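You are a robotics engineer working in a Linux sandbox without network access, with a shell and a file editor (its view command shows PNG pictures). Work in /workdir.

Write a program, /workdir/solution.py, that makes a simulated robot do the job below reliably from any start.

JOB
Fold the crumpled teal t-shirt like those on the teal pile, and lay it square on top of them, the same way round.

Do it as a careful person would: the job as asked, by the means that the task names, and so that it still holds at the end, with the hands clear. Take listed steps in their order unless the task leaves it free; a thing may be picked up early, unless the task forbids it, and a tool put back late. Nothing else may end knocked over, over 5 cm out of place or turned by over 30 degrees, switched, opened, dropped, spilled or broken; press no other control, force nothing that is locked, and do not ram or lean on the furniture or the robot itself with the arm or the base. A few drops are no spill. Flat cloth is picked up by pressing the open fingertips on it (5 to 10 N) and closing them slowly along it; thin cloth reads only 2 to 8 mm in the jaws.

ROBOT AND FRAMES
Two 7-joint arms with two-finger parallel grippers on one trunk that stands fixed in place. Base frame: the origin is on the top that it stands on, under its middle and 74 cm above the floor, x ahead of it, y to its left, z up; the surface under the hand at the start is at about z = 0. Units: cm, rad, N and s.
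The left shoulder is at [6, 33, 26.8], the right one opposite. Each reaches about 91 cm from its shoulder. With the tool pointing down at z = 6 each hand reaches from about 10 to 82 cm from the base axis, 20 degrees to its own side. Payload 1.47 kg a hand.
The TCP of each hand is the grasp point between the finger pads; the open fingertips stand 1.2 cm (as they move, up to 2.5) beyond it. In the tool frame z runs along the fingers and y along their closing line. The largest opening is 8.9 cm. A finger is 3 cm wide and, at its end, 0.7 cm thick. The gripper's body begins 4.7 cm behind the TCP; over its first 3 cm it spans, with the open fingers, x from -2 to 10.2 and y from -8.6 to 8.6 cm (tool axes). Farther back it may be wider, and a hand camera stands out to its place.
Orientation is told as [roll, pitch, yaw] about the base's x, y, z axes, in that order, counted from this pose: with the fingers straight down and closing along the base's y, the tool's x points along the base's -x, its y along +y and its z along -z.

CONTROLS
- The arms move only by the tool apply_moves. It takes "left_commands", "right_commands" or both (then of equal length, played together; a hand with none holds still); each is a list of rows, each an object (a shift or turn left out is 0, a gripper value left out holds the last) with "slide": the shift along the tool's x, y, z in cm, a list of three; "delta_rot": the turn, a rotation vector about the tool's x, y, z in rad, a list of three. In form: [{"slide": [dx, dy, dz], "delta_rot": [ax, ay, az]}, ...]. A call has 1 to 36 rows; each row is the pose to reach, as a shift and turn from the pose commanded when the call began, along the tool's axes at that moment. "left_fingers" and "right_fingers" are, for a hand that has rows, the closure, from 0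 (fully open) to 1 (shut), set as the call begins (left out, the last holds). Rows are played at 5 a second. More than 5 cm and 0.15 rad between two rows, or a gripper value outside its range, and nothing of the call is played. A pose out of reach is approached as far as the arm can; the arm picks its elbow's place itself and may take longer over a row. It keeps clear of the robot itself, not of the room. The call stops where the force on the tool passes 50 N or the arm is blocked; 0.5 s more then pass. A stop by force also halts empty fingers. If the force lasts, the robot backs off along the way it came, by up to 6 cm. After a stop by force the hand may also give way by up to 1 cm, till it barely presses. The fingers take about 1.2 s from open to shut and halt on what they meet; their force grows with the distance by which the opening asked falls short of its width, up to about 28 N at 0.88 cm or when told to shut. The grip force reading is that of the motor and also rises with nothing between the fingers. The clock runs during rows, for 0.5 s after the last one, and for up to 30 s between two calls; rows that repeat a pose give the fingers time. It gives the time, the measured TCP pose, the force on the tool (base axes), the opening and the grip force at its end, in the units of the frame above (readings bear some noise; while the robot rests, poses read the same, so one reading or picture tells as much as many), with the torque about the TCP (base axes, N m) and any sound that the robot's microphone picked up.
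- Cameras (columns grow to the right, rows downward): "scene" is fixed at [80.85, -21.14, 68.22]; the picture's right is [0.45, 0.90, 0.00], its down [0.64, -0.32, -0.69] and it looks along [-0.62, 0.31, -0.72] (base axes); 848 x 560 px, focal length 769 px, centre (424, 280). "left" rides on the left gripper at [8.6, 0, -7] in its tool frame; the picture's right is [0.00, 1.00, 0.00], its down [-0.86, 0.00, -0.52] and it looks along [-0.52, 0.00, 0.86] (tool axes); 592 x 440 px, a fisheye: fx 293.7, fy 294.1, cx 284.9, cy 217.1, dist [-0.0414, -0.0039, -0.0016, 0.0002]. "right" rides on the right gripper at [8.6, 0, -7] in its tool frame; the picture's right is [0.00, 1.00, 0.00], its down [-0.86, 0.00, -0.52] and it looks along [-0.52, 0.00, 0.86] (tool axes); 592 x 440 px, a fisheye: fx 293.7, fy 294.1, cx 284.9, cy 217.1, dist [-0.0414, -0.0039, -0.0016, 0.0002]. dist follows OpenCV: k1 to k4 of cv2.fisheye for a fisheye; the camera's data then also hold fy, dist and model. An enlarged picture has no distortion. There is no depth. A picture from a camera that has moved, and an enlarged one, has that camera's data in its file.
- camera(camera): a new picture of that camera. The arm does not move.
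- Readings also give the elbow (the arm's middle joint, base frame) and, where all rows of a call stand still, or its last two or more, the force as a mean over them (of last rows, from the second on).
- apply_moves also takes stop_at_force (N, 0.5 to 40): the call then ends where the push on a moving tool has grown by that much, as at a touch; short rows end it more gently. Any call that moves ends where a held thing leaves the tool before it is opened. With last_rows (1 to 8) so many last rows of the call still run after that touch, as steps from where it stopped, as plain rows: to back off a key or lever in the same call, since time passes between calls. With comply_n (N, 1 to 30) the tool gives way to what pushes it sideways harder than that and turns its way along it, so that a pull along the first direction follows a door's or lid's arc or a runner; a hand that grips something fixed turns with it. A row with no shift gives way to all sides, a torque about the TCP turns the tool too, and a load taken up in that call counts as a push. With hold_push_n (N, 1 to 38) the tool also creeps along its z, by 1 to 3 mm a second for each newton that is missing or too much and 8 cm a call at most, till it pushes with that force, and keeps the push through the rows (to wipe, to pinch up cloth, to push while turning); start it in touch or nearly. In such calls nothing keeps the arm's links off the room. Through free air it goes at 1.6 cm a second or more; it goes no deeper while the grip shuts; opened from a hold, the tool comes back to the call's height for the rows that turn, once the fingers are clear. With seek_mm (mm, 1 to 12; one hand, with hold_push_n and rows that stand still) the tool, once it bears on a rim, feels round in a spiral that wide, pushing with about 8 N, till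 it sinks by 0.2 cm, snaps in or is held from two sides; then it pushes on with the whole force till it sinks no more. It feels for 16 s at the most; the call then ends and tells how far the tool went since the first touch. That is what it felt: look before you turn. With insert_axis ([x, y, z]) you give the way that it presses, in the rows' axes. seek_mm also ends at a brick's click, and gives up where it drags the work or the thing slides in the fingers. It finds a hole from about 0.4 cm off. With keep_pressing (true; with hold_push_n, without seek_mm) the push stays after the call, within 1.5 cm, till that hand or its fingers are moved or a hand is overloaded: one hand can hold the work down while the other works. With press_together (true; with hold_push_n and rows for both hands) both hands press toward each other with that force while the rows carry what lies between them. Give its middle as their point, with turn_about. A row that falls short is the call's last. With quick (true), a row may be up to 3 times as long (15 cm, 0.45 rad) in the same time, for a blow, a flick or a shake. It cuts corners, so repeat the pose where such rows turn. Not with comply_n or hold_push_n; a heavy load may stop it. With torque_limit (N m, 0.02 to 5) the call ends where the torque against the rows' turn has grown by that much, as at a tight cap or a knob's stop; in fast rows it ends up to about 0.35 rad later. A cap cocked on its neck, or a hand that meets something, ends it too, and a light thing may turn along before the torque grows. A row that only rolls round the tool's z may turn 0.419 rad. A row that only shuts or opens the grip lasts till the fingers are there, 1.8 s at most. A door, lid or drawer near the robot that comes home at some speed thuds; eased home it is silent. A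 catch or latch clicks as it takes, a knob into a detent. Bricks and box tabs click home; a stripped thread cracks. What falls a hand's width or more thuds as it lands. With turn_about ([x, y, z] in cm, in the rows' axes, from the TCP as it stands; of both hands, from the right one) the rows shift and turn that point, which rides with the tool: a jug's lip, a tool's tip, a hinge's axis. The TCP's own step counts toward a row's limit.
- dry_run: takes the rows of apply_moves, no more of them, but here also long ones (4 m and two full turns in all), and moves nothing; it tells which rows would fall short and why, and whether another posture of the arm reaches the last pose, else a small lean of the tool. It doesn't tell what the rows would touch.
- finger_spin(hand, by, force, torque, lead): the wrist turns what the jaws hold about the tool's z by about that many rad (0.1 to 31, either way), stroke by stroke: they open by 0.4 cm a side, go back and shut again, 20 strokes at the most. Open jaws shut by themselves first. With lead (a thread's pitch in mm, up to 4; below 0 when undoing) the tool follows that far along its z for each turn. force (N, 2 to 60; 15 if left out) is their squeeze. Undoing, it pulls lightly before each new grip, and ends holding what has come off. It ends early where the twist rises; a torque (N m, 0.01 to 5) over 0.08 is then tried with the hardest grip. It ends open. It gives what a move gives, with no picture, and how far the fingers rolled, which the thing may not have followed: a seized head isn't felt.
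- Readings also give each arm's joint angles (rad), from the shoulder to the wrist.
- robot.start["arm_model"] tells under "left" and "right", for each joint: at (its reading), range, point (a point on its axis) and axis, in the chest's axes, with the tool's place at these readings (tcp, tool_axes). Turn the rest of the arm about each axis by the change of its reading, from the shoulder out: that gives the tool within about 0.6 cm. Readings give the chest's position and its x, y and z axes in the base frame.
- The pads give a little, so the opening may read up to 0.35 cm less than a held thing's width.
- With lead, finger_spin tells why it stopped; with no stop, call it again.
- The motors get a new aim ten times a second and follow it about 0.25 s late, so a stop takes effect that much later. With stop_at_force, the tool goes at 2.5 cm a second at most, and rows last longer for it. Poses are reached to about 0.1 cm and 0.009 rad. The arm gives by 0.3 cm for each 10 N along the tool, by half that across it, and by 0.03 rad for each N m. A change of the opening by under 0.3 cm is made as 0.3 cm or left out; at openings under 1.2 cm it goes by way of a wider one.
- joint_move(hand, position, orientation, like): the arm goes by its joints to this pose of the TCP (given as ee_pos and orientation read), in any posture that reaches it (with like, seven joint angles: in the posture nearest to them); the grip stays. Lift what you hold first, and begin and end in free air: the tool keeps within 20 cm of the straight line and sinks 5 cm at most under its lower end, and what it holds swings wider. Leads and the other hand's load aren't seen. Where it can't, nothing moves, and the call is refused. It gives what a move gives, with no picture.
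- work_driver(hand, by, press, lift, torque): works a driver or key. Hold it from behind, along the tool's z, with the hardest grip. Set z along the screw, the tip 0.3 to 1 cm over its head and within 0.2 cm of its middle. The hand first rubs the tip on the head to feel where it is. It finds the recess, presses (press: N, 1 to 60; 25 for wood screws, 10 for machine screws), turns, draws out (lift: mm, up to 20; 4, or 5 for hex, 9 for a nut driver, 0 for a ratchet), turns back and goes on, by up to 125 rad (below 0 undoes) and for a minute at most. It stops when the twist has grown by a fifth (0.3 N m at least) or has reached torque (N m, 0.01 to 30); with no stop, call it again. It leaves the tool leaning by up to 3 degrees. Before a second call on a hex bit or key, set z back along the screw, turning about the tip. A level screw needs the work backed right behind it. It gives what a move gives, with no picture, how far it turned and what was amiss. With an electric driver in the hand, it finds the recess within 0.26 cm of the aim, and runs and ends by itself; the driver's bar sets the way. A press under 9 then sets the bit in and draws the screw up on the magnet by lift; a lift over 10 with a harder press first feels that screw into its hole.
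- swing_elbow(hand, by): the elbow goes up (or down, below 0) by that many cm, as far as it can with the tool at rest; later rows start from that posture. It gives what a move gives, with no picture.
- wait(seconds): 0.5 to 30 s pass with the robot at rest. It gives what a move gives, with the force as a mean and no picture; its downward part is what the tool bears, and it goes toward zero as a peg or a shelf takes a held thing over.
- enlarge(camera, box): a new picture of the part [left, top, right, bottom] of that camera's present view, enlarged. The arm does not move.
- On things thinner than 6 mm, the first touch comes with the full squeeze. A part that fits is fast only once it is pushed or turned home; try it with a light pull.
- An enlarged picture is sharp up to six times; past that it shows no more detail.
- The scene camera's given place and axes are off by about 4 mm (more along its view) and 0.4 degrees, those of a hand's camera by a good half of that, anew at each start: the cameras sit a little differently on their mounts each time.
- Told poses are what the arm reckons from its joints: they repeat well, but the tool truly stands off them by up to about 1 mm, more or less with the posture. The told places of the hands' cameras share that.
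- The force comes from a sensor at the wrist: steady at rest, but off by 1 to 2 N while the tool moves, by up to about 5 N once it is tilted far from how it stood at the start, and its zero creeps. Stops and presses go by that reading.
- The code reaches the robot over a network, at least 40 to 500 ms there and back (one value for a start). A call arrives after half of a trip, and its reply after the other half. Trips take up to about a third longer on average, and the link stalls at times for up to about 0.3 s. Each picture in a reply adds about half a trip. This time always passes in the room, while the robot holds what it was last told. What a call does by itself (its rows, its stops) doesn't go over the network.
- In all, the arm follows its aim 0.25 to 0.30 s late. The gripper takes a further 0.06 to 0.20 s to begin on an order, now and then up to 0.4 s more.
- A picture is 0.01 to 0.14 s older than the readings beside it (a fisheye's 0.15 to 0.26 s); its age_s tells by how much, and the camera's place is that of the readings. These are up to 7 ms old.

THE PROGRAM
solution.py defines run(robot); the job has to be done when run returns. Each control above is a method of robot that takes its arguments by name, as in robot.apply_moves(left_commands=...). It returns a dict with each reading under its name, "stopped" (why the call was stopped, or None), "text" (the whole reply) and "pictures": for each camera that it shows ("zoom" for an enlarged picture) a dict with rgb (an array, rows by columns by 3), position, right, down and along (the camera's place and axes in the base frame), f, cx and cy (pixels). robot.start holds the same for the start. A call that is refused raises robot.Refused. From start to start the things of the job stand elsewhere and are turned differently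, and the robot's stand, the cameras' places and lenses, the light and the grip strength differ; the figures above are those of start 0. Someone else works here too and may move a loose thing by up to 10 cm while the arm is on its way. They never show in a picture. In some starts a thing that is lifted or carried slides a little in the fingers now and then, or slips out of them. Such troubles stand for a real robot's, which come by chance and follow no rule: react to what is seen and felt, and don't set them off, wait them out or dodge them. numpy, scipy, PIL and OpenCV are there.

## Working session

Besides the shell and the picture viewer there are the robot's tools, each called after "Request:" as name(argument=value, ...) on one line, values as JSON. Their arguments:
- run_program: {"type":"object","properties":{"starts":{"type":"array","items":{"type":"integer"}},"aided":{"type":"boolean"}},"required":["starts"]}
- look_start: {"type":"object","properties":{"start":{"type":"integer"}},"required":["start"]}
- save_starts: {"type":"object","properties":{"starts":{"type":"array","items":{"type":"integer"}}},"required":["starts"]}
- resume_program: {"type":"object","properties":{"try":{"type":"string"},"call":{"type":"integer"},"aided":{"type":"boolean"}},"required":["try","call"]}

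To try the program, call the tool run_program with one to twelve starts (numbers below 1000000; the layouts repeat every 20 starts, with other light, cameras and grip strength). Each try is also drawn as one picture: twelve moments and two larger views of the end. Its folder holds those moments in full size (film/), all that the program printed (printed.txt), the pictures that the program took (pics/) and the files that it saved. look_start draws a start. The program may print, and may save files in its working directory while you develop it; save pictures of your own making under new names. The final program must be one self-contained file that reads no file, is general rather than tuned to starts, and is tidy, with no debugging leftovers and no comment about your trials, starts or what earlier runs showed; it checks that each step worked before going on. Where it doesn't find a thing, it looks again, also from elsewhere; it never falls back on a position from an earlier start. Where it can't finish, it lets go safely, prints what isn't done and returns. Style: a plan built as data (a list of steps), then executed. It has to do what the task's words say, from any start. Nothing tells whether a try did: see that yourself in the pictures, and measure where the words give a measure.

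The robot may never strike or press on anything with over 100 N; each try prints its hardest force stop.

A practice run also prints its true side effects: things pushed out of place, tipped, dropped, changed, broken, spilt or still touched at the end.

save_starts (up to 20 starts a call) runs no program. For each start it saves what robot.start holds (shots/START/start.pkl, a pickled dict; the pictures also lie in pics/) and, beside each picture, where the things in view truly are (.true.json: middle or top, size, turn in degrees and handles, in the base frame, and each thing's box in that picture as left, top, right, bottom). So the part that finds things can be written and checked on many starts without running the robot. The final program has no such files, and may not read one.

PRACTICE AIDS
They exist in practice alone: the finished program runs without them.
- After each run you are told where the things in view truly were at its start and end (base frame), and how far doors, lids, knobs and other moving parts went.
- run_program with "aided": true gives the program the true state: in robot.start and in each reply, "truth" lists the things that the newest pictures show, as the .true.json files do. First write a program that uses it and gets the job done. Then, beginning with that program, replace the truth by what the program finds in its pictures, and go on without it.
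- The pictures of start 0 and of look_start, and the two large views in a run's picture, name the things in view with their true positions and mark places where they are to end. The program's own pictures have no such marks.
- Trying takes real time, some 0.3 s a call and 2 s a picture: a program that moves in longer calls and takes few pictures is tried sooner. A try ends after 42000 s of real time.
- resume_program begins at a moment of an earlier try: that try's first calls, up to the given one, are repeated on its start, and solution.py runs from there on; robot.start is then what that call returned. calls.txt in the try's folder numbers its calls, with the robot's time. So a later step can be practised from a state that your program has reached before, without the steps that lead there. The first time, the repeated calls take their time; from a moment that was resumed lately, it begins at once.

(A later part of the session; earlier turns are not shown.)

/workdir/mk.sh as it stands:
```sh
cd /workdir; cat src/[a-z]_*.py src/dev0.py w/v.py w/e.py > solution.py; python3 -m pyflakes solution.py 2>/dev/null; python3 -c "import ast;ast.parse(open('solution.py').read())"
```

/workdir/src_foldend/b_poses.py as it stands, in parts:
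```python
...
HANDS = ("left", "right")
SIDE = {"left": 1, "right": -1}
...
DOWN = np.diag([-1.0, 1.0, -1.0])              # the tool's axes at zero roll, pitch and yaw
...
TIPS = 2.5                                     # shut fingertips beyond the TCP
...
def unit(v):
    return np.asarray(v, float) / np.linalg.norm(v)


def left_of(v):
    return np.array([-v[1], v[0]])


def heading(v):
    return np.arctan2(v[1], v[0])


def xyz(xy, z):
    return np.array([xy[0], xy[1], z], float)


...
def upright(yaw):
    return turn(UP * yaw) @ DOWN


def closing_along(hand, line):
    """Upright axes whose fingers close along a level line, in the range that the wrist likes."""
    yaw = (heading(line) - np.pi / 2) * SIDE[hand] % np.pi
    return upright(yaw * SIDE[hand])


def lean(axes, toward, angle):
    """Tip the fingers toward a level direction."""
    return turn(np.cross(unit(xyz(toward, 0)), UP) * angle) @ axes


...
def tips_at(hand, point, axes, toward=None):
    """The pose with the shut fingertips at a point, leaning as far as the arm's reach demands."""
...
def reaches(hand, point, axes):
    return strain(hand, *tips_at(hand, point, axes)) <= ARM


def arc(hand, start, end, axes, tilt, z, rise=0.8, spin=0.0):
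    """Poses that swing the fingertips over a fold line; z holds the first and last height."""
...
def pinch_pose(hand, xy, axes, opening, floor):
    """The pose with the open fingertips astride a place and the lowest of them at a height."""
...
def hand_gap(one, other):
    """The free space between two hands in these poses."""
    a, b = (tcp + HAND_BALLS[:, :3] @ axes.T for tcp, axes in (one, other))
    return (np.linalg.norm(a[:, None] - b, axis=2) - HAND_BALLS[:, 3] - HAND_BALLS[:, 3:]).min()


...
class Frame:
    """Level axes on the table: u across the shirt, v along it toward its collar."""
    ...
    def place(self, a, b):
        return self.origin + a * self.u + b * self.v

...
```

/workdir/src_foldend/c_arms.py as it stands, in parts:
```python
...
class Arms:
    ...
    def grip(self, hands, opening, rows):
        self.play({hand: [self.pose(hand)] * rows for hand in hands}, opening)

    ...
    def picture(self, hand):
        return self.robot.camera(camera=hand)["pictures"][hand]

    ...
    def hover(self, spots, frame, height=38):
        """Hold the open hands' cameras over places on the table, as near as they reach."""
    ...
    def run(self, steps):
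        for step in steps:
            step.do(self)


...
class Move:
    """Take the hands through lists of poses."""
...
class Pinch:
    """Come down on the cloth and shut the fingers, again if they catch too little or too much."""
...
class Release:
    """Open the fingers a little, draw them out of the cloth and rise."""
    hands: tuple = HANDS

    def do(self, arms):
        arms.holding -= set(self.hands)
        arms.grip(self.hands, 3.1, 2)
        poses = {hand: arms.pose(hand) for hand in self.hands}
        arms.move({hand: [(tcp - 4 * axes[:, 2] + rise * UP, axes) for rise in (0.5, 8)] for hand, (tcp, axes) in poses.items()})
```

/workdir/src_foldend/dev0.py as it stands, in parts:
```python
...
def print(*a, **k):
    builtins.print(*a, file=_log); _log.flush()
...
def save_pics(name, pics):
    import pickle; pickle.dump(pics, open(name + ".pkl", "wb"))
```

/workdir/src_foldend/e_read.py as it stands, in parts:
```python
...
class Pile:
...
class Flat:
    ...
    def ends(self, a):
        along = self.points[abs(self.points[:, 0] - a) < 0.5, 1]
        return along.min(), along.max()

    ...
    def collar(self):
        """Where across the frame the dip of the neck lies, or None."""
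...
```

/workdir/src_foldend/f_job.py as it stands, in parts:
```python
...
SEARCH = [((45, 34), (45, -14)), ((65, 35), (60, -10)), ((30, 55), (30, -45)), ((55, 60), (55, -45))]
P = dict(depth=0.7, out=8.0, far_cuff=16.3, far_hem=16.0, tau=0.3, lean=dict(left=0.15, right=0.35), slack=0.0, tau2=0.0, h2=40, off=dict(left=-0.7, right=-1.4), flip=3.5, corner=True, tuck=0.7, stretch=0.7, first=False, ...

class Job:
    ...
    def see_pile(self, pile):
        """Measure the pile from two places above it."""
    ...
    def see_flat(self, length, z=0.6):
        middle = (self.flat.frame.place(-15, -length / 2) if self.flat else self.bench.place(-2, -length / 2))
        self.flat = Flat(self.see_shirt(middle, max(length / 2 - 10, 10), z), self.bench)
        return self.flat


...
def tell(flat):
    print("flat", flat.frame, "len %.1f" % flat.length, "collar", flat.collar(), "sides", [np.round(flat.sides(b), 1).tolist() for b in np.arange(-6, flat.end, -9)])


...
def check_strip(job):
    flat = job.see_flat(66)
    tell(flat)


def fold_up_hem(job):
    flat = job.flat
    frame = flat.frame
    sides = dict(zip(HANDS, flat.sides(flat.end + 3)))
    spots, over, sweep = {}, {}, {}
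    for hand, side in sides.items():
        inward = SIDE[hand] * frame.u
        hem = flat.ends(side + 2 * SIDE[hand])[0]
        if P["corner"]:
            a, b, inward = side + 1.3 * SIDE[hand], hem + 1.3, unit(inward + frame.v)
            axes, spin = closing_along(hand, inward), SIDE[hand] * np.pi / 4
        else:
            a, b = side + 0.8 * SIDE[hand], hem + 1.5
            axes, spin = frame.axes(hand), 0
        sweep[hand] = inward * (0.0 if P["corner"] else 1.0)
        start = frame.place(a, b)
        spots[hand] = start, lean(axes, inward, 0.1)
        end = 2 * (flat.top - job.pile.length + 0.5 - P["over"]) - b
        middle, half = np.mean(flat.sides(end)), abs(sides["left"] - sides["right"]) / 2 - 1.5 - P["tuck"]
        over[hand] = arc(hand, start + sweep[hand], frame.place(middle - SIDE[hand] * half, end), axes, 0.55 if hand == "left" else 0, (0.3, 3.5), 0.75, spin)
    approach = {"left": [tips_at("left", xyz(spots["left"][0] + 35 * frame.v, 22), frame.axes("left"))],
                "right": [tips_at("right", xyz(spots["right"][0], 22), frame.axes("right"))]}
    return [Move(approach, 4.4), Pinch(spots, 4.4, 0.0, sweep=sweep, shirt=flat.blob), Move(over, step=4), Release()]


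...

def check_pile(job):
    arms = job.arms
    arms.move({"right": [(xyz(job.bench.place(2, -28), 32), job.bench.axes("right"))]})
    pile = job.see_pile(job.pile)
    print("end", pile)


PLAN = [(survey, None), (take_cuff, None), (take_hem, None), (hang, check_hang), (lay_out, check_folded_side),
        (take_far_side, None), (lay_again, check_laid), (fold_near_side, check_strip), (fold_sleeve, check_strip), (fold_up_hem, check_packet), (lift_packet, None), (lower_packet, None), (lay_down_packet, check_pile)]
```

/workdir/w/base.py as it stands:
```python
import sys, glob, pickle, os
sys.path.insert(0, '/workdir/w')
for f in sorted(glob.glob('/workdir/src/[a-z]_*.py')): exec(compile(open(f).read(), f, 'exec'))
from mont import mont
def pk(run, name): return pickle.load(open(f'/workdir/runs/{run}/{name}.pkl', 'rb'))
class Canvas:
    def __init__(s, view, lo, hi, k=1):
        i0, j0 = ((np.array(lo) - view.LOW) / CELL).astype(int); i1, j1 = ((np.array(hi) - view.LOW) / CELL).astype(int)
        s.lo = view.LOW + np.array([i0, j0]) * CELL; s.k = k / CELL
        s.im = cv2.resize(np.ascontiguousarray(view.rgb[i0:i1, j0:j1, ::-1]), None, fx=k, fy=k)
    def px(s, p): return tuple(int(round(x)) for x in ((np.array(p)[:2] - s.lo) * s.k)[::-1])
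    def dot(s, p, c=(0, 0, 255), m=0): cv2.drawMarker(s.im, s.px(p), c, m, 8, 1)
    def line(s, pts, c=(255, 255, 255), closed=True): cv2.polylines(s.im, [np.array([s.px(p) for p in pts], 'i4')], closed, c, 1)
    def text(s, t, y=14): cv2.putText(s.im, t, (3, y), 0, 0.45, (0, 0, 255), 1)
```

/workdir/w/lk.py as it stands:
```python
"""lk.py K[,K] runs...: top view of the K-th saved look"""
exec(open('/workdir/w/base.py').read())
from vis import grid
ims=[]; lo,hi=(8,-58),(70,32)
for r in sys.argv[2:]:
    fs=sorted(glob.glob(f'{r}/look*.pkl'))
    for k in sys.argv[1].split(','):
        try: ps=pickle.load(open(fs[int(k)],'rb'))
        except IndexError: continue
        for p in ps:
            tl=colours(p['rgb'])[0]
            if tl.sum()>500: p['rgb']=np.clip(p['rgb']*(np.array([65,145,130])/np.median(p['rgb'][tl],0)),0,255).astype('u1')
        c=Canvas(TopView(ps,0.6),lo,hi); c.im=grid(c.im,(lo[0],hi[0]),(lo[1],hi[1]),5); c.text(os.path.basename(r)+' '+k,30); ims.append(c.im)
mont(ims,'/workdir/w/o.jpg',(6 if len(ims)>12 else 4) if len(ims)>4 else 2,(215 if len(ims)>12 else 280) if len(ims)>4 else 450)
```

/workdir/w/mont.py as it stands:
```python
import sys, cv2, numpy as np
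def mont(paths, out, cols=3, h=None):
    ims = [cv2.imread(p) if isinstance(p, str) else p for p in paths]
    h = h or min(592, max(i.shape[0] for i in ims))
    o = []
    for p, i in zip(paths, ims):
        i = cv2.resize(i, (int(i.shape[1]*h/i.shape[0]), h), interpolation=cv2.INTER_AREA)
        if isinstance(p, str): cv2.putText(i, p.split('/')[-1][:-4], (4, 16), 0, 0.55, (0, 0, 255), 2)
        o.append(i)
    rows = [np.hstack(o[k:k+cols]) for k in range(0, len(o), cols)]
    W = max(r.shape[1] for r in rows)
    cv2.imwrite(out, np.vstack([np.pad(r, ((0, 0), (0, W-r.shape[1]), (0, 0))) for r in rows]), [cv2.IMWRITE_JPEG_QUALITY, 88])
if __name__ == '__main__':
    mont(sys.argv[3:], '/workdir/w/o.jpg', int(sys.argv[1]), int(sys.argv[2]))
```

```bash
cd /workdir && python3 - <<'E'
import re
s=open('src/f_job.py').read()
i=s.index("def fold_up_hem"); j=s.index("def check_pile")
new='''def shoulders(flat):
    """For each hand, the place on the strip's outline where the shoulder meets the side."""
    sides = dict(zip(HANDS, flat.sides(flat.top - 7)))
    return {hand: np.array([side, flat.ends(side + 2.5 * SIDE[hand])[1]]) for hand, side in sides.items()}


def fold_up_hem(job):
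    """Pinch the strip's hem corners and lay them on its shoulders."""
    flat = job.flat
    frame = flat.frame
    job.strip = flat
    goals = shoulders(flat)
    print("shoulders", goals)
    spots, over = {}, {}
    for hand, side in zip(HANDS, flat.sides(flat.end + 3)):
        inward = unit(SIDE[hand] * frame.u + frame.v)
        start = frame.place(side + 1.3 * SIDE[hand], flat.ends(side + 2 * SIDE[hand])[0] + 1.3)
        end = frame.place(*goals[hand] + [P["tuck"] * SIDE[hand], -P["short"]])
        axes = closing_along(hand, inward)
        spots[hand] = start, lean(axes, inward, 0.1)
        over[hand] = arc(hand, start, end, axes, 0.55 if hand == "left" else 0.1, (0.3, 3), 0.75, SIDE[hand] * np.pi / 4)
    approach = {"left": [tips_at("left", xyz(spots["left"][0] + 35 * frame.v, 22), frame.axes("left"))],
                "right": [tips_at("right", xyz(spots["right"][0], 22), frame.axes("right"))]}
    return [Move(approach, 4.4), Pinch(spots, 4.4, 0.0, shirt=flat.blob), Move(over, step=4), Release(opening=6)]


def check_packet(job):
    flat = job.see_flat(35, 2)
    tell(flat)


def astride(hand, forward):
    """Tool axes for holding an edge that lies square to a level direction."""
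    return upright(heading(forward) + np.pi / 2)


def holding_edge(half, stations):
    """Both hands' ways through (place between the hands, height, level direction faced, forward lean)."""
    return {hand: [tips_at(hand, xyz(centre + SIDE[hand] * half * left_of(forward), height), lean(astride(hand, forward), forward, tilt))
                   for centre, height, forward, tilt in stations] for hand in HANDS}


def lift_packet(job):
    """Lift the packet by its shoulders and hem together, and turn it to hang face forward over the pile."""
    strip, arms = job.strip, job.arms
    frame = strip.frame
    arms.hover({"right": frame.place(0, -45)}, frame)
    pile = job.pile = job.see_pile(job.pile)
    places = {hand: frame.place(*corner + [2.3 * SIDE[hand], -P["bite"]]) for hand, corner in shoulders(strip).items()}
    middle, u, v = sum(places.values()) / 2, pile.frame.u, frame.v
    job.half = np.linalg.norm(places["right"] - places["left"]) / 2 - P["slack"]
    job.aside = (frame.place(strip.collar(), 0) - middle) @ left_of(v)
    print("half", job.half, "aside", job.aside)
    above = pile.frame.place(0, -3)
    stations = [(middle - 2 * v, 10, v, 0), (middle - 12 * v, 26, v, 0), (middle - 16 * v + 3 * u, 37, unit(3 * v + u), 0),
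                ((middle + above) / 2 + 2 * u, 39, unit(v + 3 * u), 0), (above, 39, u, 0)]
    return [Move({"left": [tips_at("left", xyz(places["left"] + 6 * u, 24), upright(heading(v) + 0.8))],
                  "right": [tips_at("right", xyz(places["right"] - 10 * v + 4 * u, 24), upright(heading(v) - 2.4 - np.pi / 2))]}, P["jaw"]),
            Pinch({hand: (places[hand], astride(hand, v)) for hand in HANDS}, P["jaw"], 0.0, shirt=job.flat.blob),
            Move(holding_edge(job.half, stations), rest=3)]


def over_pile(job, path):
    """The hands' ways through (distance short of the pile's fold, height above its top, forward lean)."""
    pile = job.pile
    frame = Frame(pile.frame.place(pile.length / 2, -job.aside), pile.frame.u)
    stations = []
    for short, height, tilt in path:
        while not reaches("right", xyz(frame.place(-short, -job.half), pile.top + height), astride("right", frame.u)):
            short += 0.25
        stations.append((frame.place(-short, 0), pile.top + height, frame.u, tilt))
    return holding_edge(job.half, stations)


def hang_over_pile(job):
    job.arms.run([Move(over_pile(job, [(1, 33, 0.3)]), rest=6)])
    save_pics("lay%03d" % job.arms.robot.n, [job.arms.picture(hand) for hand in HANDS])
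    return []


def lay_down_packet(job):
    return [Move(over_pile(job, [(1, 27.5, 0.3), (6, 22.5, 0.3), (14, 15, 0.3), (22, 8, 0.4), (P["stop"], 4, 0.5)]), step=3), Release(opening=P["open"])]


'''
s=s[:i]+new+s[j:]
s=s.replace("(lower_packet, None)","(hang_over_pile, None)").replace("tuck=0.7","tuck=2.3, short=2.5, bite=1.8, jaw=6.0, open=4.5").replace("stop=3.5","stop=28")
open('src/f_job.py','w').write(s)
s=open('src/c_arms.py').read()
s=s.replace('''    hands: tuple = HANDS

    def do(self, arms):
        arms.holding -= set(self.hands)
        arms.grip(self.hands, 3.1, 2)''','''    hands: tuple = HANDS
    opening: float = 3.1

    def do(self, arms):
        arms.holding -= set(self.hands)
        arms.grip(self.hands, self.opening, 2 if self.opening < 4 else 4)''')
open('src/c_arms.py','w').write(s)
E
cat > w/v.py <<'E'
def vary():
    del PLAN[:9]
def resume(job):
    check_strip(job)
E
sh mk.sh
cat > w/t4.py <<'E'
exec(open('/workdir/w/base.py').read())
for y in (20.8,25.8):
    v=np.array([0,1.]);u=np.array([1.,0])
    ps=[pinch_pose(h,np.array([x,y]),astride(h,v),6,0) for h,x in (("left",34),("right",55))]
    print([ (np.round(p,1),np.round(Rotation.from_matrix(a@DOWN).as_euler('xyz'),2)) for p,a in ps],hand_gap(*ps))
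for c in ((47,45),(47,50),(42,50),(47,35),(37,45)):
    class J: pile=Pile(Frame(np.array(c,float),u),35,27.8,3.9); aside=0; half=10.7
    w=over_pile(J,[(1,33,.3),(1,27.5,.3),(14,15,.3),(28,4,.5)])
    print(c,[(np.round(r[0]+TIPS*r[1][:,2],1).tolist(),round(float(np.arccos(-r[1][2,2])),2),round(float(hand_gap(l,r)),1)) for l,r in zip(w['left'],w['right'])])
E
python3 w/t4.py
```

```text
[(array([34. , 20.8,  2.1]), array([0.  , 0.  , 3.14])), (array([54.7, 20.8,  2.3]), array([0.  , 0.16, 3.14]))] 4.4512531542665235
[(array([34. , 25.8,  2.1]), array([0.  , 0.  , 3.14])), (array([54.1, 25.8,  2.4]), array([0.  , 0.44, 3.14]))] 1.855531912572018
(47, 45) [([60.5, 34.3, 36.9], 1.05, 10.8), ([62.8, 34.3, 31.4], 1.05, 10.8), ([50.5, 34.3, 18.9], 0.56, 9.1), ([36.5, 34.3, 7.9], 0.5, 6.4)]
(47, 50) [([53.8, 39.3, 36.9], 1.07, 11.0), ([56.2, 39.3, 31.4], 1.07, 11.0), ([50.5, 39.3, 18.9], 0.76, 10.4), ([36.5, 39.3, 7.9], 0.62, 8.0)]
(42, 50) [([53.8, 39.3, 36.9], 1.07, 11.0), ([56.2, 39.3, 31.4], 1.07, 11.0), ([45.5, 39.3, 18.9], 0.65, 10.2), ([31.5, 39.3, 7.9], 0.57, 7.6)]
(47, 35) [([63.5, 24.3, 36.9], 0.78, 10.0), ([63.5, 24.3, 31.4], 0.7, 9.4), ([50.5, 24.3, 18.9], 0.31, 6.5), ([36.5, 24.3, 7.9], 0.5, 6.6)]
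(37, 45) [([53.5, 34.3, 36.9], 0.84, 10.5), ([53.5, 34.3, 31.4], 0.77, 10.3), ([40.5, 34.3, 18.9], 0.41, 7.9), ([26.5, 34.3, 7.9], 0.5, 6.6)]
```

Request:
resume_program(try="runs/022_start80", call=88, aided=true)

```text
start 80: the program ran to its end; ended at 195 s after 54 calls; force stops 0; side effects: none; picture: runs/026_start80/film.png
truly, at the start (base frame, cm): teal t-shirt middle [47.2, 4.0, 2.0], its own corners (two of the hem, then the upper outer ends) [[60.3, 6.1, 0.2], [56.1, 9.0, 0.2], [55.6, 5.8, 0.5], [50.9, 10.1, 6.8]], the middle of its top edge [44.0, -20.5, 0.8], 26% lying open; folded teal t-shirt middle [47.0, 45.0, 2.9], turned 91.0 degrees; folded teal t-shirt middle [46.4, 45.7, 0.9], turned 89.0 degrees
truly, at the end (base frame, cm): teal t-shirt middle [50.2, 33.7, 4.2], its own corners (two of the hem, then the upper outer ends) [[32.6, 36.2, 4.8], [38.2, 53.9, 5.2], [52.7, 25.9, 3.2], [47.5, 27.9, 0.7]], the middle of its top edge [56.4, 17.3, 0.2], 30% lying open; folded teal t-shirt middle [47.0, 45.0, 2.9], turned 91.0 degrees; folded teal t-shirt middle [46.4, 45.7, 0.9], turned 89.0 degrees
TROUBLE lay_down_packet the pile could not be measured
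```

```bash
cd /workdir && cat > w/lg.py <<'E'
import sys,re
for l in open(sys.argv[1]+'/log.txt'):
    l=re.sub(r' j[-\d.,]+ e[-\d,]+','',l.rstrip()) if len(sys.argv)<3 else l.rstrip()
    print(l.replace(' apply','').replace('Frame(origin=array','').replace('array','')[:210])
E
python3 w/lg.py runs/026_start80 | sed -n 4,44p; python3 w/lk.py 1 runs/026_start80; cp w/o.jpg w/o1.jpg; python3 w/mont.py 4 300 w/o1.jpg runs/026_start80/pics/*scene.png runs/026_start80/film/0[5-8]*
```

```text
shoulders {'left': ([-25.65,  -1.32]), 'right': ([-0.04, -2.82])}
#4 t=119 32.7,-5.0,24.6 o0.01,0.00,1.56 F-0.4,0.1,-0.5 w4.41 g0 | 56.1,-41.0,24.5 o-0.01,-0.00,-1.58 F0.6,0.3,-0.1 w4.37 g0
#5 t=122 31.7,-39.4,8.0 o-0.10,0.40,2.35 F0.1,-0.1,0.4 w4.41 g0 | 56.3,-41.1,7.6 o-0.10,0.00,-2.36 F0.5,0.0,-0.4 w4.37 g0
#8 t=125 31.8,-39.5,3.0 o-0.10,0.40,2.35 F-0.1,0.2,3.0 w4.45 g0 | 56.4,-41.1,2.7 o-0.09,0.00,-2.36 F0.1,0.0,2.9 w4.41 g0
#9 t=126 31.9,-39.4,3.2 o-0.10,0.40,2.35 F1.9,1.0,5.8 w0.3 g28 | 56.2,-41.0,2.8 o-0.10,0.00,-2.37 F-1.7,1.0,7.1 w0.49 g12
#10 t=127 31.9,-39.4,3.2 o-0.10,0.40,2.35 F1.9,0.9,5.8 w0.3 g28 | 56.2,-41.0,2.8 o-0.11,0.00,-2.37 F-1.3,0.5,6.5 w0.42 g28
#11 t=133 34.0,23.9,4.7 o0.54,-0.02,3.14 F-0.6,-0.2,0.4 w0.3 g28 | 55.0,20.8,5.2 o-0.05,0.14,3.12 F0.3,0.1,0.9 w0.34 g28
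#12 t=136 34.1,23.9,4.7 o0.55,-0.02,3.13 F-0.3,-0.1,0.3 w6.0 g0 | 55.0,20.8,5.0 o-0.05,0.14,3.12 F0.6,-0.1,0.0 w5.97 g0
#13 t=138 34.1,25.9,16.1 o0.55,-0.02,3.13 F-0.4,0.3,0.0 w6.0 g0 | 54.5,20.6,16.9 o-0.05,0.14,3.12 F0.2,-0.4,-0.4 w5.97 g0
#15 t=142 42.5,24.5,38.0 o-0.00,0.35,1.57 F0.0,0.0,-0.1 w8.89 g0 | 42.6,-6.8,38.1 o-0.00,0.35,-1.57 F0.4,-0.5,-0.4 w8.85 g0
flat ([59.25, 25.  ]), u=([ 1.  , -0.06])) len 32.1 collar -13.801810002639188 sides [[-28.0, -0.5], [-28.3, 0.2], [-28.6, -0.1], [-28.3, -1.1]]
   TRUTH  [[50.8, 23.8, 2.3], [34.8, 25.4, 0.6], [46.5, 10.4, 2.1], [37.2, 10.1, 0.7]] neck [43.4, 22.9, 0.2] open 0.27 top 4.7 pile ([47.0, 45.0, 2.9], 91.0)
== lift_packet
#18 t=144 42.6,24.5,38.0 o-0.00,0.35,1.57 F-0.2,0.1,-0.1 w8.89 g0 | 57.5,-24.6,37.9 o0.00,0.35,-1.58 F0.4,-0.8,-0.5 w8.85 g0
#19 t=147 42.1,54.7,38.1 o0.00,0.35,1.57 F-0.1,-0.1,-0.2 w8.89 g0 | 57.4,-24.5,38.0 o0.00,0.35,-1.58 F0.6,-0.3,-0.3 w8.85 g0
#21 t=148 joint 42.1,54.7,32.0 o-0.00,0.00,1.57 F-0.4,0.0,-0.1 w8.89 g0 | 57.4,-24.5,38.0 o0.00,0.35,-1.58 F0.5,-0.3,-0.4 w8.85 g0
#22 t=150 52.0,54.7,38.0 o0.00,0.35,1.57 F0.2,0.4,0.0 w8.89 g0 | 57.4,-24.5,38.0 o0.00,0.35,-1.58 F0.5,0.1,-0.4 w8.85 g0
half 10.529010360494746 aside 0.834044075132313
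#24 t=153 40.3,23.1,26.4 o-0.00,-0.00,2.37 F0.1,0.3,0.1 w6.0 g0 | 59.0,11.3,26.5 o0.01,0.16,-2.41 F0.4,-0.7,0.2 w5.97 g0
#25 t=155 34.3,23.2,7.2 o0.01,0.00,3.14 F0.0,0.0,-0.3 w6.0 g0 | 54.8,21.6,7.3 o-0.00,0.22,-3.14 F0.0,-0.4,-0.1 w5.97 g0
#28 t=158 34.5,23.1,2.4 o0.01,0.00,3.13 F0.6,-1.9,6.1 w6.12 g3 | 55.0,21.7,3.0 o0.01,0.22,3.14 F-0.5,-2.0,8.6 w6.04 g3
#29 t=160 34.6,23.1,2.8 o-0.00,0.00,3.14 F-0.7,-1.4,18.3 w2.43 g13 | 54.9,21.9,3.1 o-0.01,0.23,3.14 F-1.7,-1.9,14.8 w2.24 g10
#30 t=161 34.7,23.2,3.2 o0.00,0.00,3.14 F-4.1,4.5,32.9 w0.76 g19 | 54.9,22.0,3.4 o-0.02,0.23,3.14 F-1.5,0.3,15.9 w0.8 g14
#31 t=167 47.2,52.2,40.5 o0.01,-0.02,1.57 F-0.2,-0.3,-1.1 w0.65 g17 | 47.1,30.3,39.6 o-0.35,-0.50,1.66 F0.4,0.1,-0.5 w0.61 g7
   TRUTH  [[47.7, 32.3, 42.2], [47.6, 51.2, 37.4], [50.6, 24.8, 4.0], [47.0, 27.0, 0.5]] neck [56.5, 17.2, 0.2] open 0.18 top 42.8 pile ([47.0, 45.0, 2.9], 91.0)
== hang_over_pile
#33 t=170 60.8,54.7,38.9 o-0.30,0.01,1.57 F-0.2,-0.3,-0.6 w0.65 g17 | 59.8,32.4,37.8 o-0.92,-0.61,1.77 F0.5,0.0,-0.7 w0.61 g8
   TRUTH  [[59.6, 34.4, 40.6], [62.0, 53.7, 36.0], [52.7, 26.0, 3.5], [47.5, 27.9, 1.1]] neck [56.4, 17.4, 0.2] open 0.2 top 41.5 pile ([47.0, 45.0, 2.9], 91.0)
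== lay_down_packet
#37 t=174 35.8,54.7,9.8 o-0.50,-0.00,1.57 F0.3,-0.1,0.0 w0.65 g16 | 35.8,33.5,9.8 o-0.50,0.00,1.57 F0.1,-0.1,-0.4 w0.61 g8
#38 t=176 35.8,54.6,9.8 o-0.50,-0.00,1.57 F0.0,-0.2,0.4 w4.45 g0 | 35.8,33.5,9.8 o-0.50,0.00,1.57 F0.1,-0.1,-0.8 w4.48 g0
#39 t=178 33.9,54.6,21.3 o-0.51,-0.00,1.57 F0.4,-0.1,0.5 w4.45 g0 | 33.8,33.5,21.3 o-0.50,0.00,1.57 F0.2,-0.3,-0.4 w4.48 g0
#41 t=183 33.9,54.6,21.3 o-0.50,-0.00,1.57 F0.4,-0.5,0.0 w4.45 g0 | 45.4,-2.4,32.0 o0.00,0.00,-1.57 F0.5,-0.3,-0.4 w4.48 g0
#42 t=185 42.5,54.7,38.1 o0.01,0.35,1.57 F0.3,0.6,0.0 w8.89 g0 | 45.4,-2.4,32.0 o0.00,0.00,-1.57 F0.4,-0.3,-0.3 w4.48 g0
#44 t=187 52.4,54.7,38.0 o-0.00,0.35,1.57 F0.2,0.5,-0.2 w8.89 g0 | 45.5,-2.4,32.0 o0.00,0.00,-1.57 F0.6,-0.1,-0.3 w4.48 g0
#46 t=189 42.4,54.6,37.9 o-0.00,0.35,1.57 F0.3,0.2,0.2 w8.89 g0 | 45.4,-2.4,32.0 o-0.00,0.00,-1.57 F0.5,-0.3,-0.1 w4.48 g0
#48 t=190 52.4,54.7,38.0 o0.01,0.35,1.57 F0.2,0.2,0.1 w8.89 g0 | 45.5,-2.5,32.0 o0.00,0.00,-1.57 F0.6,-0.3,-0.2 w4.48 g0
#50 t=192 42.4,54.7,38.0 o0.00,0.35,1.57 F0.1,0.2,-0.1 w8.89 g0 | 45.4,-2.4,32.0 o0.00,0.00,-1.57 F0.4,-0.2,-0.4 w4.48 g0
#52 t=194 52.5,54.6,38.0 o0.00,0.35,1.57 F0.0,-0.1,-0.5 w8.89 g0 | 45.5,-2.5,32.0 o0.00,0.00,-1.57 F0.3,-0.2,-0.3 w4.48 g0
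TROUBLE the pile could not be measured
```

View /workdir/w/o.jpg

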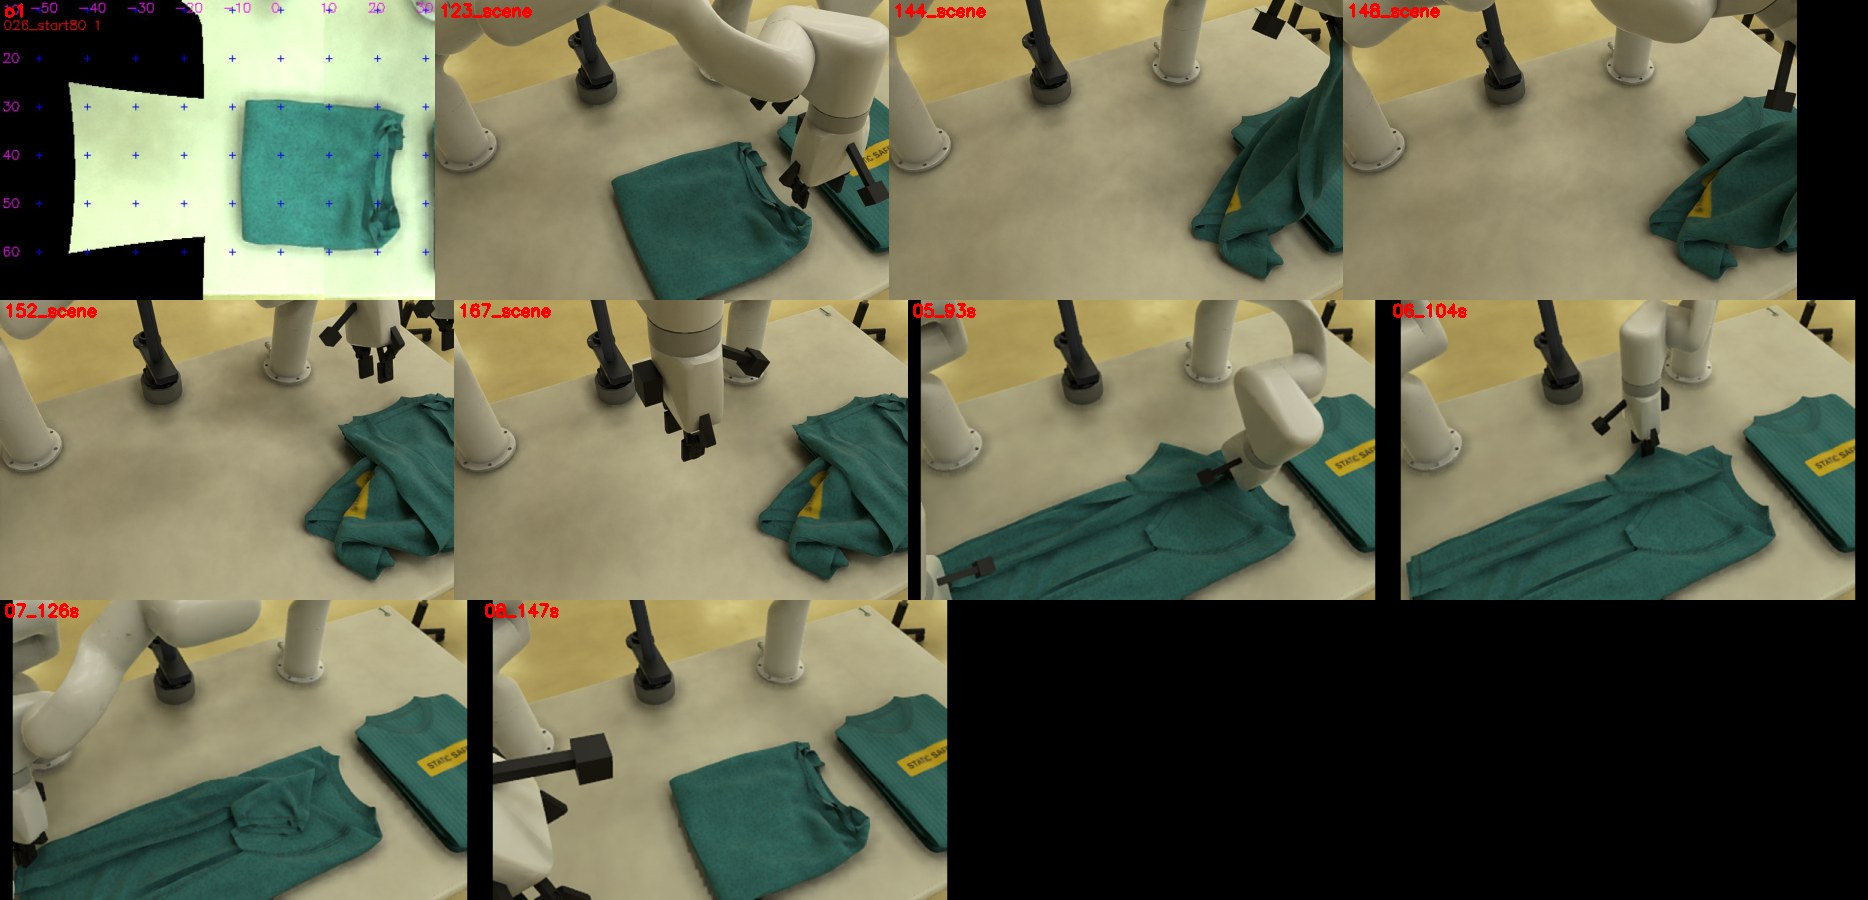

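```bash
cd /workdir && python3 - <<'E'
s=open('src/f_job.py').read()
i=s.index("def shoulders"); j=s.index("def check_pile")
new='''def fold_up_hem(job):
    """Pinch the strip's hem corners and lay them just short of its shoulders."""
    flat = job.flat
    frame = flat.frame
    job.strip = flat
    spots, over = {}, {}
    for hand, side, goal in zip(HANDS, flat.sides(flat.end + 3), flat.sides(flat.top - 9)):
        inward = unit(SIDE[hand] * frame.u + frame.v)
        start = frame.place(side + 1.3 * SIDE[hand], flat.ends(side + 2 * SIDE[hand])[0] + 1.3)
        end = frame.place(goal + P["tuck"] * SIDE[hand], flat.top - P["short"][hand])
        axes = closing_along(hand, inward)
        spots[hand] = start, lean(axes, inward, 0.1)
        over[hand] = arc(hand, start, end, axes, 0.55 if hand == "left" else 0.1, (0.3, 3), 0.75, SIDE[hand] * np.pi / 4)
    approach = {"left": [tips_at("left", xyz(spots["left"][0] + 35 * frame.v, 22), frame.axes("left"))],
                "right": [tips_at("right", xyz(spots["right"][0], 22), frame.axes("right"))]}
    return [Move(approach, 4.4), Pinch(spots, 4.4, 0.0, shirt=flat.blob), Move(over, step=4), Release(opening=6)]


def check_packet(job):
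    flat = job.see_flat(35, 2)
    tell(flat)
    job.arms.hover({"right": flat.frame.place(0, -45)}, flat.frame)
    job.pile = job.see_pile(job.pile)


def astride(hand, forward, spin):
    """Tool axes for holding a side of the packet, whose collar points along a level direction."""
    inward = -SIDE[hand] * left_of(forward)
    return lean(upright(heading(forward) + np.pi - SIDE[hand] * spin), inward, P["lean"][hand])


def holding_sides(half, stations):
    """Both hands' ways through (place between the hands, height, level direction faced, spin, forward lean)."""
    return {hand: [tips_at(hand, xyz(centre + SIDE[hand] * half * left_of(forward), height), lean(astride(hand, forward, spin), forward, tilt))
                   for centre, height, forward, spin, tilt in stations] for hand in HANDS}


def lift_packet(job):
    """Lift the packet by its sides, shoulders and hem together, and turn it to hang face forward over the pile."""
    strip, pile = job.strip, job.pile
    frame = strip.frame
    b = strip.top - P["grip"]
    places = {hand: frame.place(side + P["bite"] * SIDE[hand], b) for hand, side in zip(HANDS, strip.sides(b))}
    sweep = {hand: SIDE[hand] * P["sweep"] * frame.u for hand in HANDS}
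    middle, u, v = sum(places.values()) / 2, pile.frame.u, frame.v
    job.half = np.linalg.norm(places["right"] - places["left"]) / 2 - P["sweep"] - P["slack"]
    job.aside = (frame.place(strip.collar(), 0) - middle) @ left_of(v)
    print("half", job.half, "aside", job.aside)
    above, spin = pile.frame.place(0, -3), P["spin"]
    stations = [(middle - 2 * v, 10, v, 0, 0), (middle - 10 * v, 24, v, 0.4 * spin, 0), (middle - 12 * v + 3 * u, 35, unit(3 * v + u), 0.7 * spin, 0),
                ((middle + above) / 2 + 2 * u, 37, unit(v + 3 * u), spin, 0), (above, 37, u, spin, 0)]
    left, right = places["left"] + 8 * u, places["right"] - 12 * v + 6 * u
    return [Move({"left": [tips_at("left", xyz(left + 8 * v, 28), upright(heading(v) + 1.4)), tips_at("left", xyz(left - 5 * u, 20), astride("left", v, 0))],
                  "right": [tips_at("right", xyz(right - 20 * v, 28), frame.axes("right")), tips_at("right", xyz(right, 20), astride("right", v, 0))]}, P["jaw"]),
            Pinch({hand: (places[hand], astride(hand, v, 0)) for hand in HANDS}, P["jaw"], 0.0, sweep=sweep, shirt=job.flat.blob),
            Move(holding_sides(job.half, stations), rest=3)]


def over_pile(job, path):
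    """The hands' ways through (distance short of the pile's fold, height above its top, forward lean)."""
    pile = job.pile
    frame = Frame(pile.frame.place(pile.length / 2, -job.aside), pile.frame.u)
    stations = []
    for short, height, tilt in path:
        while not reaches("right", xyz(frame.place(-short, -job.half), pile.top + height), astride("right", frame.u, P["spin"])):
            short += 0.25
        stations.append((frame.place(-short, 0), pile.top + height, frame.u, P["spin"], tilt))
    return holding_sides(job.half, stations)


def hang_over_pile(job):
    job.arms.run([Move(over_pile(job, [(1, 31, 0.3)]), rest=6)])
    save_pics("lay%03d" % job.arms.robot.n, [job.arms.picture(hand) for hand in HANDS])
    return []


def lay_down_packet(job):
    job.arms.run([Move(over_pile(job, [(1, 26, 0.3), (6, 21, 0.3), (14, 13.5, 0.3), (21, 7.5, 0.4), (P["stop"], 3.5, 0.5)]), step=3, rest=2)])
    save_pics("lay%03d" % job.arms.robot.n, [job.arms.picture(hand) for hand in HANDS])
    job.arms.robot.camera(camera="scene")
    return [Release(opening=P["open"])]


'''
s=s[:i]+new+s[j:]
s=s.replace("tuck=2.3, short=2.5, bite=1.8, jaw=6.0, open=4.5","tuck=2.8, short=dict(left=8.5, right=10), grip=8.5, bite=0.9, jaw=6.0, open=4.5, spin=2.1").replace("stop=28","stop=26").replace("sweep=1.5","sweep=1.3").replace("lean=dict(left=0.15, right=0.35)","lean=dict(left=0.25, right=0.25)")
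open('src/f_job.py','w').write(s)
E
sh mk.sh
cat > w/t4.py <<'E'
exec(open('/workdir/w/base.py').read())
v=np.array([0,1.]);u=np.array([1.,0])
for y in (17,22):
    ps=[pinch_pose(h,np.array([x,y]),astride(h,v,0),6,0) for h,x in (("left",33),("right",56.6))]
    print([ (np.round(p,1),np.round(Rotation.from_matrix(a@DOWN).as_euler('xyz'),2)) for p,a in ps],hand_gap(*ps))
for c in ((47,45),(47,50),(47,35),(37,45)):
    class J: pile=Pile(Frame(np.array(c,float),u),35,27.8,3.9); aside=0; half=10.7
    w=over_pile(J,[(1,31,.3),(1,26,.3),(14,13.5,.3),(26,3.5,.5)])
    print(c,[(np.round(r[0]+TIPS*r[1][:,2],1).tolist(),round(float(np.arccos(-r[1][2,2])),2),round(float(hand_gap(l,r)),1)) for l,r in zip(w['left'],w['right'])])
E
python3 w/t4.py
```

```text
[(array([32.5, 17. ,  2.9]), array([ 0.25,  0.  , -1.57])), (array([57.1, 16.2,  3.1]), array([-0.25,  0.38, -1.57]))] 14.116200042297237
[(array([32.6, 21.9,  2.7]), array([ 0.18,  0.03, -1.57])), (array([57.1, 20.8,  3.1]), array([-0.25,  0.62, -1.57]))] 13.78316514993914
(47, 45) [([63.5, 34.3, 34.9], 1.1, 12.3), ([63.5, 34.3, 29.9], 1.03, 11.7), ([50.5, 34.3, 17.4], 0.5, 8.1), ([38.5, 34.3, 7.4], 0.55, 7.1)]
(47, 50) [([58.8, 39.3, 34.9], 1.2, 13.2), ([59.8, 39.3, 29.9], 1.18, 13.0), ([50.5, 39.3, 17.4], 0.7, 9.7), ([38.5, 39.3, 7.4], 0.55, 7.1)]
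(47, 35) [([63.5, 24.3, 34.9], 0.71, 9.3), ([63.5, 24.3, 29.9], 0.65, 8.9), ([50.5, 24.3, 17.4], 0.39, 7.1), ([38.5, 24.3, 7.4], 0.55, 7.1)]
(37, 45) [([53.5, 34.3, 34.9], 0.76, 10.1), ([53.5, 34.3, 29.9], 0.7, 9.6), ([40.5, 34.3, 17.4], 0.39, 7.1), ([28.5, 34.3, 7.4], 0.55, 7.1)]
```

Request:
resume_program(try="runs/022_start80", call=88, aided=true)

```text
start 80: the program ran to its end; ended at 195 s after 49 calls; force stops 0; side effects: none; picture: runs/027_start80/film.png
truly, at the start (base frame, cm): teal t-shirt middle [47.2, 4.0, 2.0], its own corners (two of the hem, then the upper outer ends) [[60.3, 6.1, 0.2], [56.1, 9.0, 0.2], [55.6, 5.8, 0.5], [50.9, 10.1, 6.8]], the middle of its top edge [44.0, -20.5, 0.8], 26% lying open; folded teal t-shirt middle [47.0, 45.0, 2.9], turned 91.0 degrees; folded teal t-shirt middle [46.4, 45.7, 0.9], turned 89.0 degrees
truly, at the end (base frame, cm): teal t-shirt middle [50.2, 44.4, 5.7], its own corners (two of the hem, then the upper outer ends) [[34.9, 36.5, 5.5], [36.3, 52.6, 5.4], [51.3, 46.8, 4.4], [55.5, 42.3, 4.4]], the middle of its top edge [44.0, 44.9, 7.6], 27% lying open; folded teal t-shirt middle [47.0, 45.0, 2.9], turned 91.0 degrees; folded teal t-shirt middle [46.4, 45.7, 0.9], turned 89.0 degrees
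```

```bash
cd /workdir && python3 w/lg.py runs/027_start80 | grep -v "joint\|^#[0-9] " | sed -n 5,36p; python3 w/lk.py 1 runs/027_start80; cp w/o.jpg w/o1.jpg; python3 w/pv.py h runs/027_start80; cp w/o.jpg w/o2.jpg; python3 w/mont.py 4 330 w/o1.jpg $(ls runs/027_start80/pics/*scene.png | tail -5) w/o2.jpg
```

```text
#12 t=138 35.2,21.1,16.1 o0.55,-0.03,3.13 F-0.2,-0.2,-0.2 w6.0 g0 | 54.4,16.4,17.0 o0.06,0.05,3.14 F0.4,0.2,-0.1 w6.04 g0
#14 t=141 42.5,24.4,38.1 o-0.01,0.35,1.57 F0.0,0.0,-0.2 w8.89 g0 | 42.5,-6.8,38.0 o0.00,0.35,-1.57 F0.9,-0.1,0.0 w8.89 g0
flat ([58.56, 25.  ]), u=([ 1.  , -0.01])) len 34.4 collar -14.653127405414839 sides [[-26.3, -1.5], [-27.2, 0.4], [-28.5, 0.1], [-29.0, -0.4]]
#17 t=144 42.5,24.4,38.0 o-0.01,0.35,1.57 F0.1,0.1,0.0 w8.89 g0 | 58.1,-25.7,37.9 o0.00,0.35,-1.58 F1.0,-0.3,-0.1 w8.89 g0
#18 t=146 42.1,54.6,38.0 o0.01,0.35,1.57 F-0.2,0.0,0.0 w8.89 g0 | 58.0,-25.6,37.9 o0.00,0.35,-1.58 F1.0,-0.4,-0.2 w8.89 g0
#21 t=149 52.0,54.6,38.0 o-0.00,0.34,1.57 F-0.2,0.3,-0.1 w8.89 g0 | 58.0,-25.6,37.9 o0.00,0.35,-1.58 F0.0,-0.1,0.1 w8.89 g0
   TRUTH  [[51.6, 19.9, 0.6], [36.1, 20.1, 1.9], [46.6, 10.3, 2.0], [37.2, 10.0, 0.8]] neck [43.4, 22.9, 0.2] open 0.27 top 4.8 pile ([47.0, 45.0, 2.9], 91.0)
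== lift_packet
half 10.603047390848674 aside 0.7512900372240644
#23 t=155 35.3,17.6,22.5 o0.25,0.00,-1.58 F0.2,-0.7,0.0 w6.0 g0 | 62.8,5.2,22.6 o-0.02,0.16,-1.56 F0.5,-0.4,0.5 w6.0 g0
#24 t=157 32.4,17.7,7.9 o0.25,0.00,-1.58 F-0.1,0.0,0.0 w6.0 g0 | 57.1,16.9,8.2 o-0.25,0.42,-1.58 F0.8,-0.1,-0.1 w6.0 g0
#27 t=160 32.4,17.7,2.9 o0.25,0.00,-1.57 F0.0,0.2,0.5 w6.0 g0 | 57.3,16.7,3.2 o-0.25,0.42,-1.58 F0.6,0.4,2.0 w6.0 g0
#28 t=162 33.9,17.6,3.4 o0.26,-0.00,-1.58 F1.0,0.1,4.4 w0.8 g27 | 55.8,16.8,3.5 o-0.26,0.42,-1.58 F-0.8,-0.9,5.1 w0.76 g21
#29 t=170 47.3,52.6,39.2 o-0.12,0.23,1.02 F0.0,-10.6,-0.9 w0.72 g25 | 46.3,30.5,38.7 o0.50,0.37,-0.91 F0.6,10.2,-1.1 w0.68 g20
   TRUTH  [[47.5, 35.8, 35.5], [46.4, 49.1, 36.4], [46.4, 45.5, 23.2], [47.9, 38.7, 19.2]] neck [53.4, 43.3, 33.6] open 0.09 top 39.7 pile ([47.0, 45.0, 2.9], 91.0)
== hang_over_pile
#31 t=173 63.3,55.1,36.8 o-0.39,0.06,0.99 F0.5,-11.9,-1.1 w0.72 g24 | 62.3,32.0,35.6 o1.05,0.22,-0.89 F0.2,11.8,-0.6 w0.68 g19
   TRUTH  [[64.8, 38.0, 33.9], [63.3, 51.6, 33.9], [64.0, 47.5, 21.2], [65.7, 42.2, 18.3]] neck [70.1, 45.5, 35.6] open 0.1 top 38.9 pile ([47.0, 45.0, 2.9], 91.0)
== lay_down_packet
#35 t=178 38.0,55.5,8.7 o-0.55,-0.05,0.99 F1.2,-13.9,0.7 w0.72 g24 | 38.0,33.1,9.5 o0.56,-0.04,-0.99 F0.2,13.7,-0.8 w0.68 g19
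#39 t=181 38.0,54.7,8.5 o-0.55,-0.03,0.97 F0.1,-1.2,0.5 w4.48 g0 | 37.7,33.8,9.9 o0.58,-0.03,-0.98 F0.8,0.7,-0.2 w4.45 g0 right hand out of reach, approached as far as the arm can: row 1 (row 1: the arm can't t
#40 t=183 35.9,57.2,20.3 o-0.55,-0.07,1.00 F0.2,0.2,0.1 w4.52 g0 | 36.6,31.1,20.3 o0.58,-0.03,-0.98 F0.5,0.0,-0.4 w4.48 g0
#42 t=186 35.9,57.2,20.3 o-0.55,-0.07,1.00 F0.0,-0.2,0.1 w4.52 g0 | 45.2,-2.4,32.0 o0.00,0.01,-1.57 F0.4,0.8,-0.5 w4.48 g0
#43 t=187 35.8,57.2,25.0 o-0.55,-0.07,1.01 F0.0,0.0,0.2 w4.52 g0 | 45.3,-2.4,32.0 o0.00,0.00,-1.57 F0.7,-0.4,-0.1 w4.48 g0
#45 t=190 42.1,54.6,38.0 o0.01,0.35,1.57 F0.2,0.5,0.1 w8.85 g0 | 45.3,-2.5,32.0 o0.00,0.00,-1.57 F0.6,-0.3,-0.5 w4.48 g0
#48 t=195 52.3,54.7,38.0 o0.00,0.35,1.58 F0.0,0.0,0.0 w8.85 g0 | 45.3,-2.5,32.0 o0.00,0.00,-1.57 F0.1,-0.1,-0.6 w4.48 g0
end Pile(frame=([47.41, 44.27]), u=([1.  , 0.02])), length=34.102692198830404, width=31.86769121622543, top=5.8, label=([50.17, 43.65]), u=([1.  , 0.01])))
   TRUTH  [[34.9, 36.5, 5.5], [36.3, 52.6, 5.4], [51.3, 46.8, 4.4], [55.5, 42.3, 4.4]] neck [44.0, 44.9, 7.6] open 0.27 top 9.8 pile ([47.0, 45.0, 2.9], 91.0)
```

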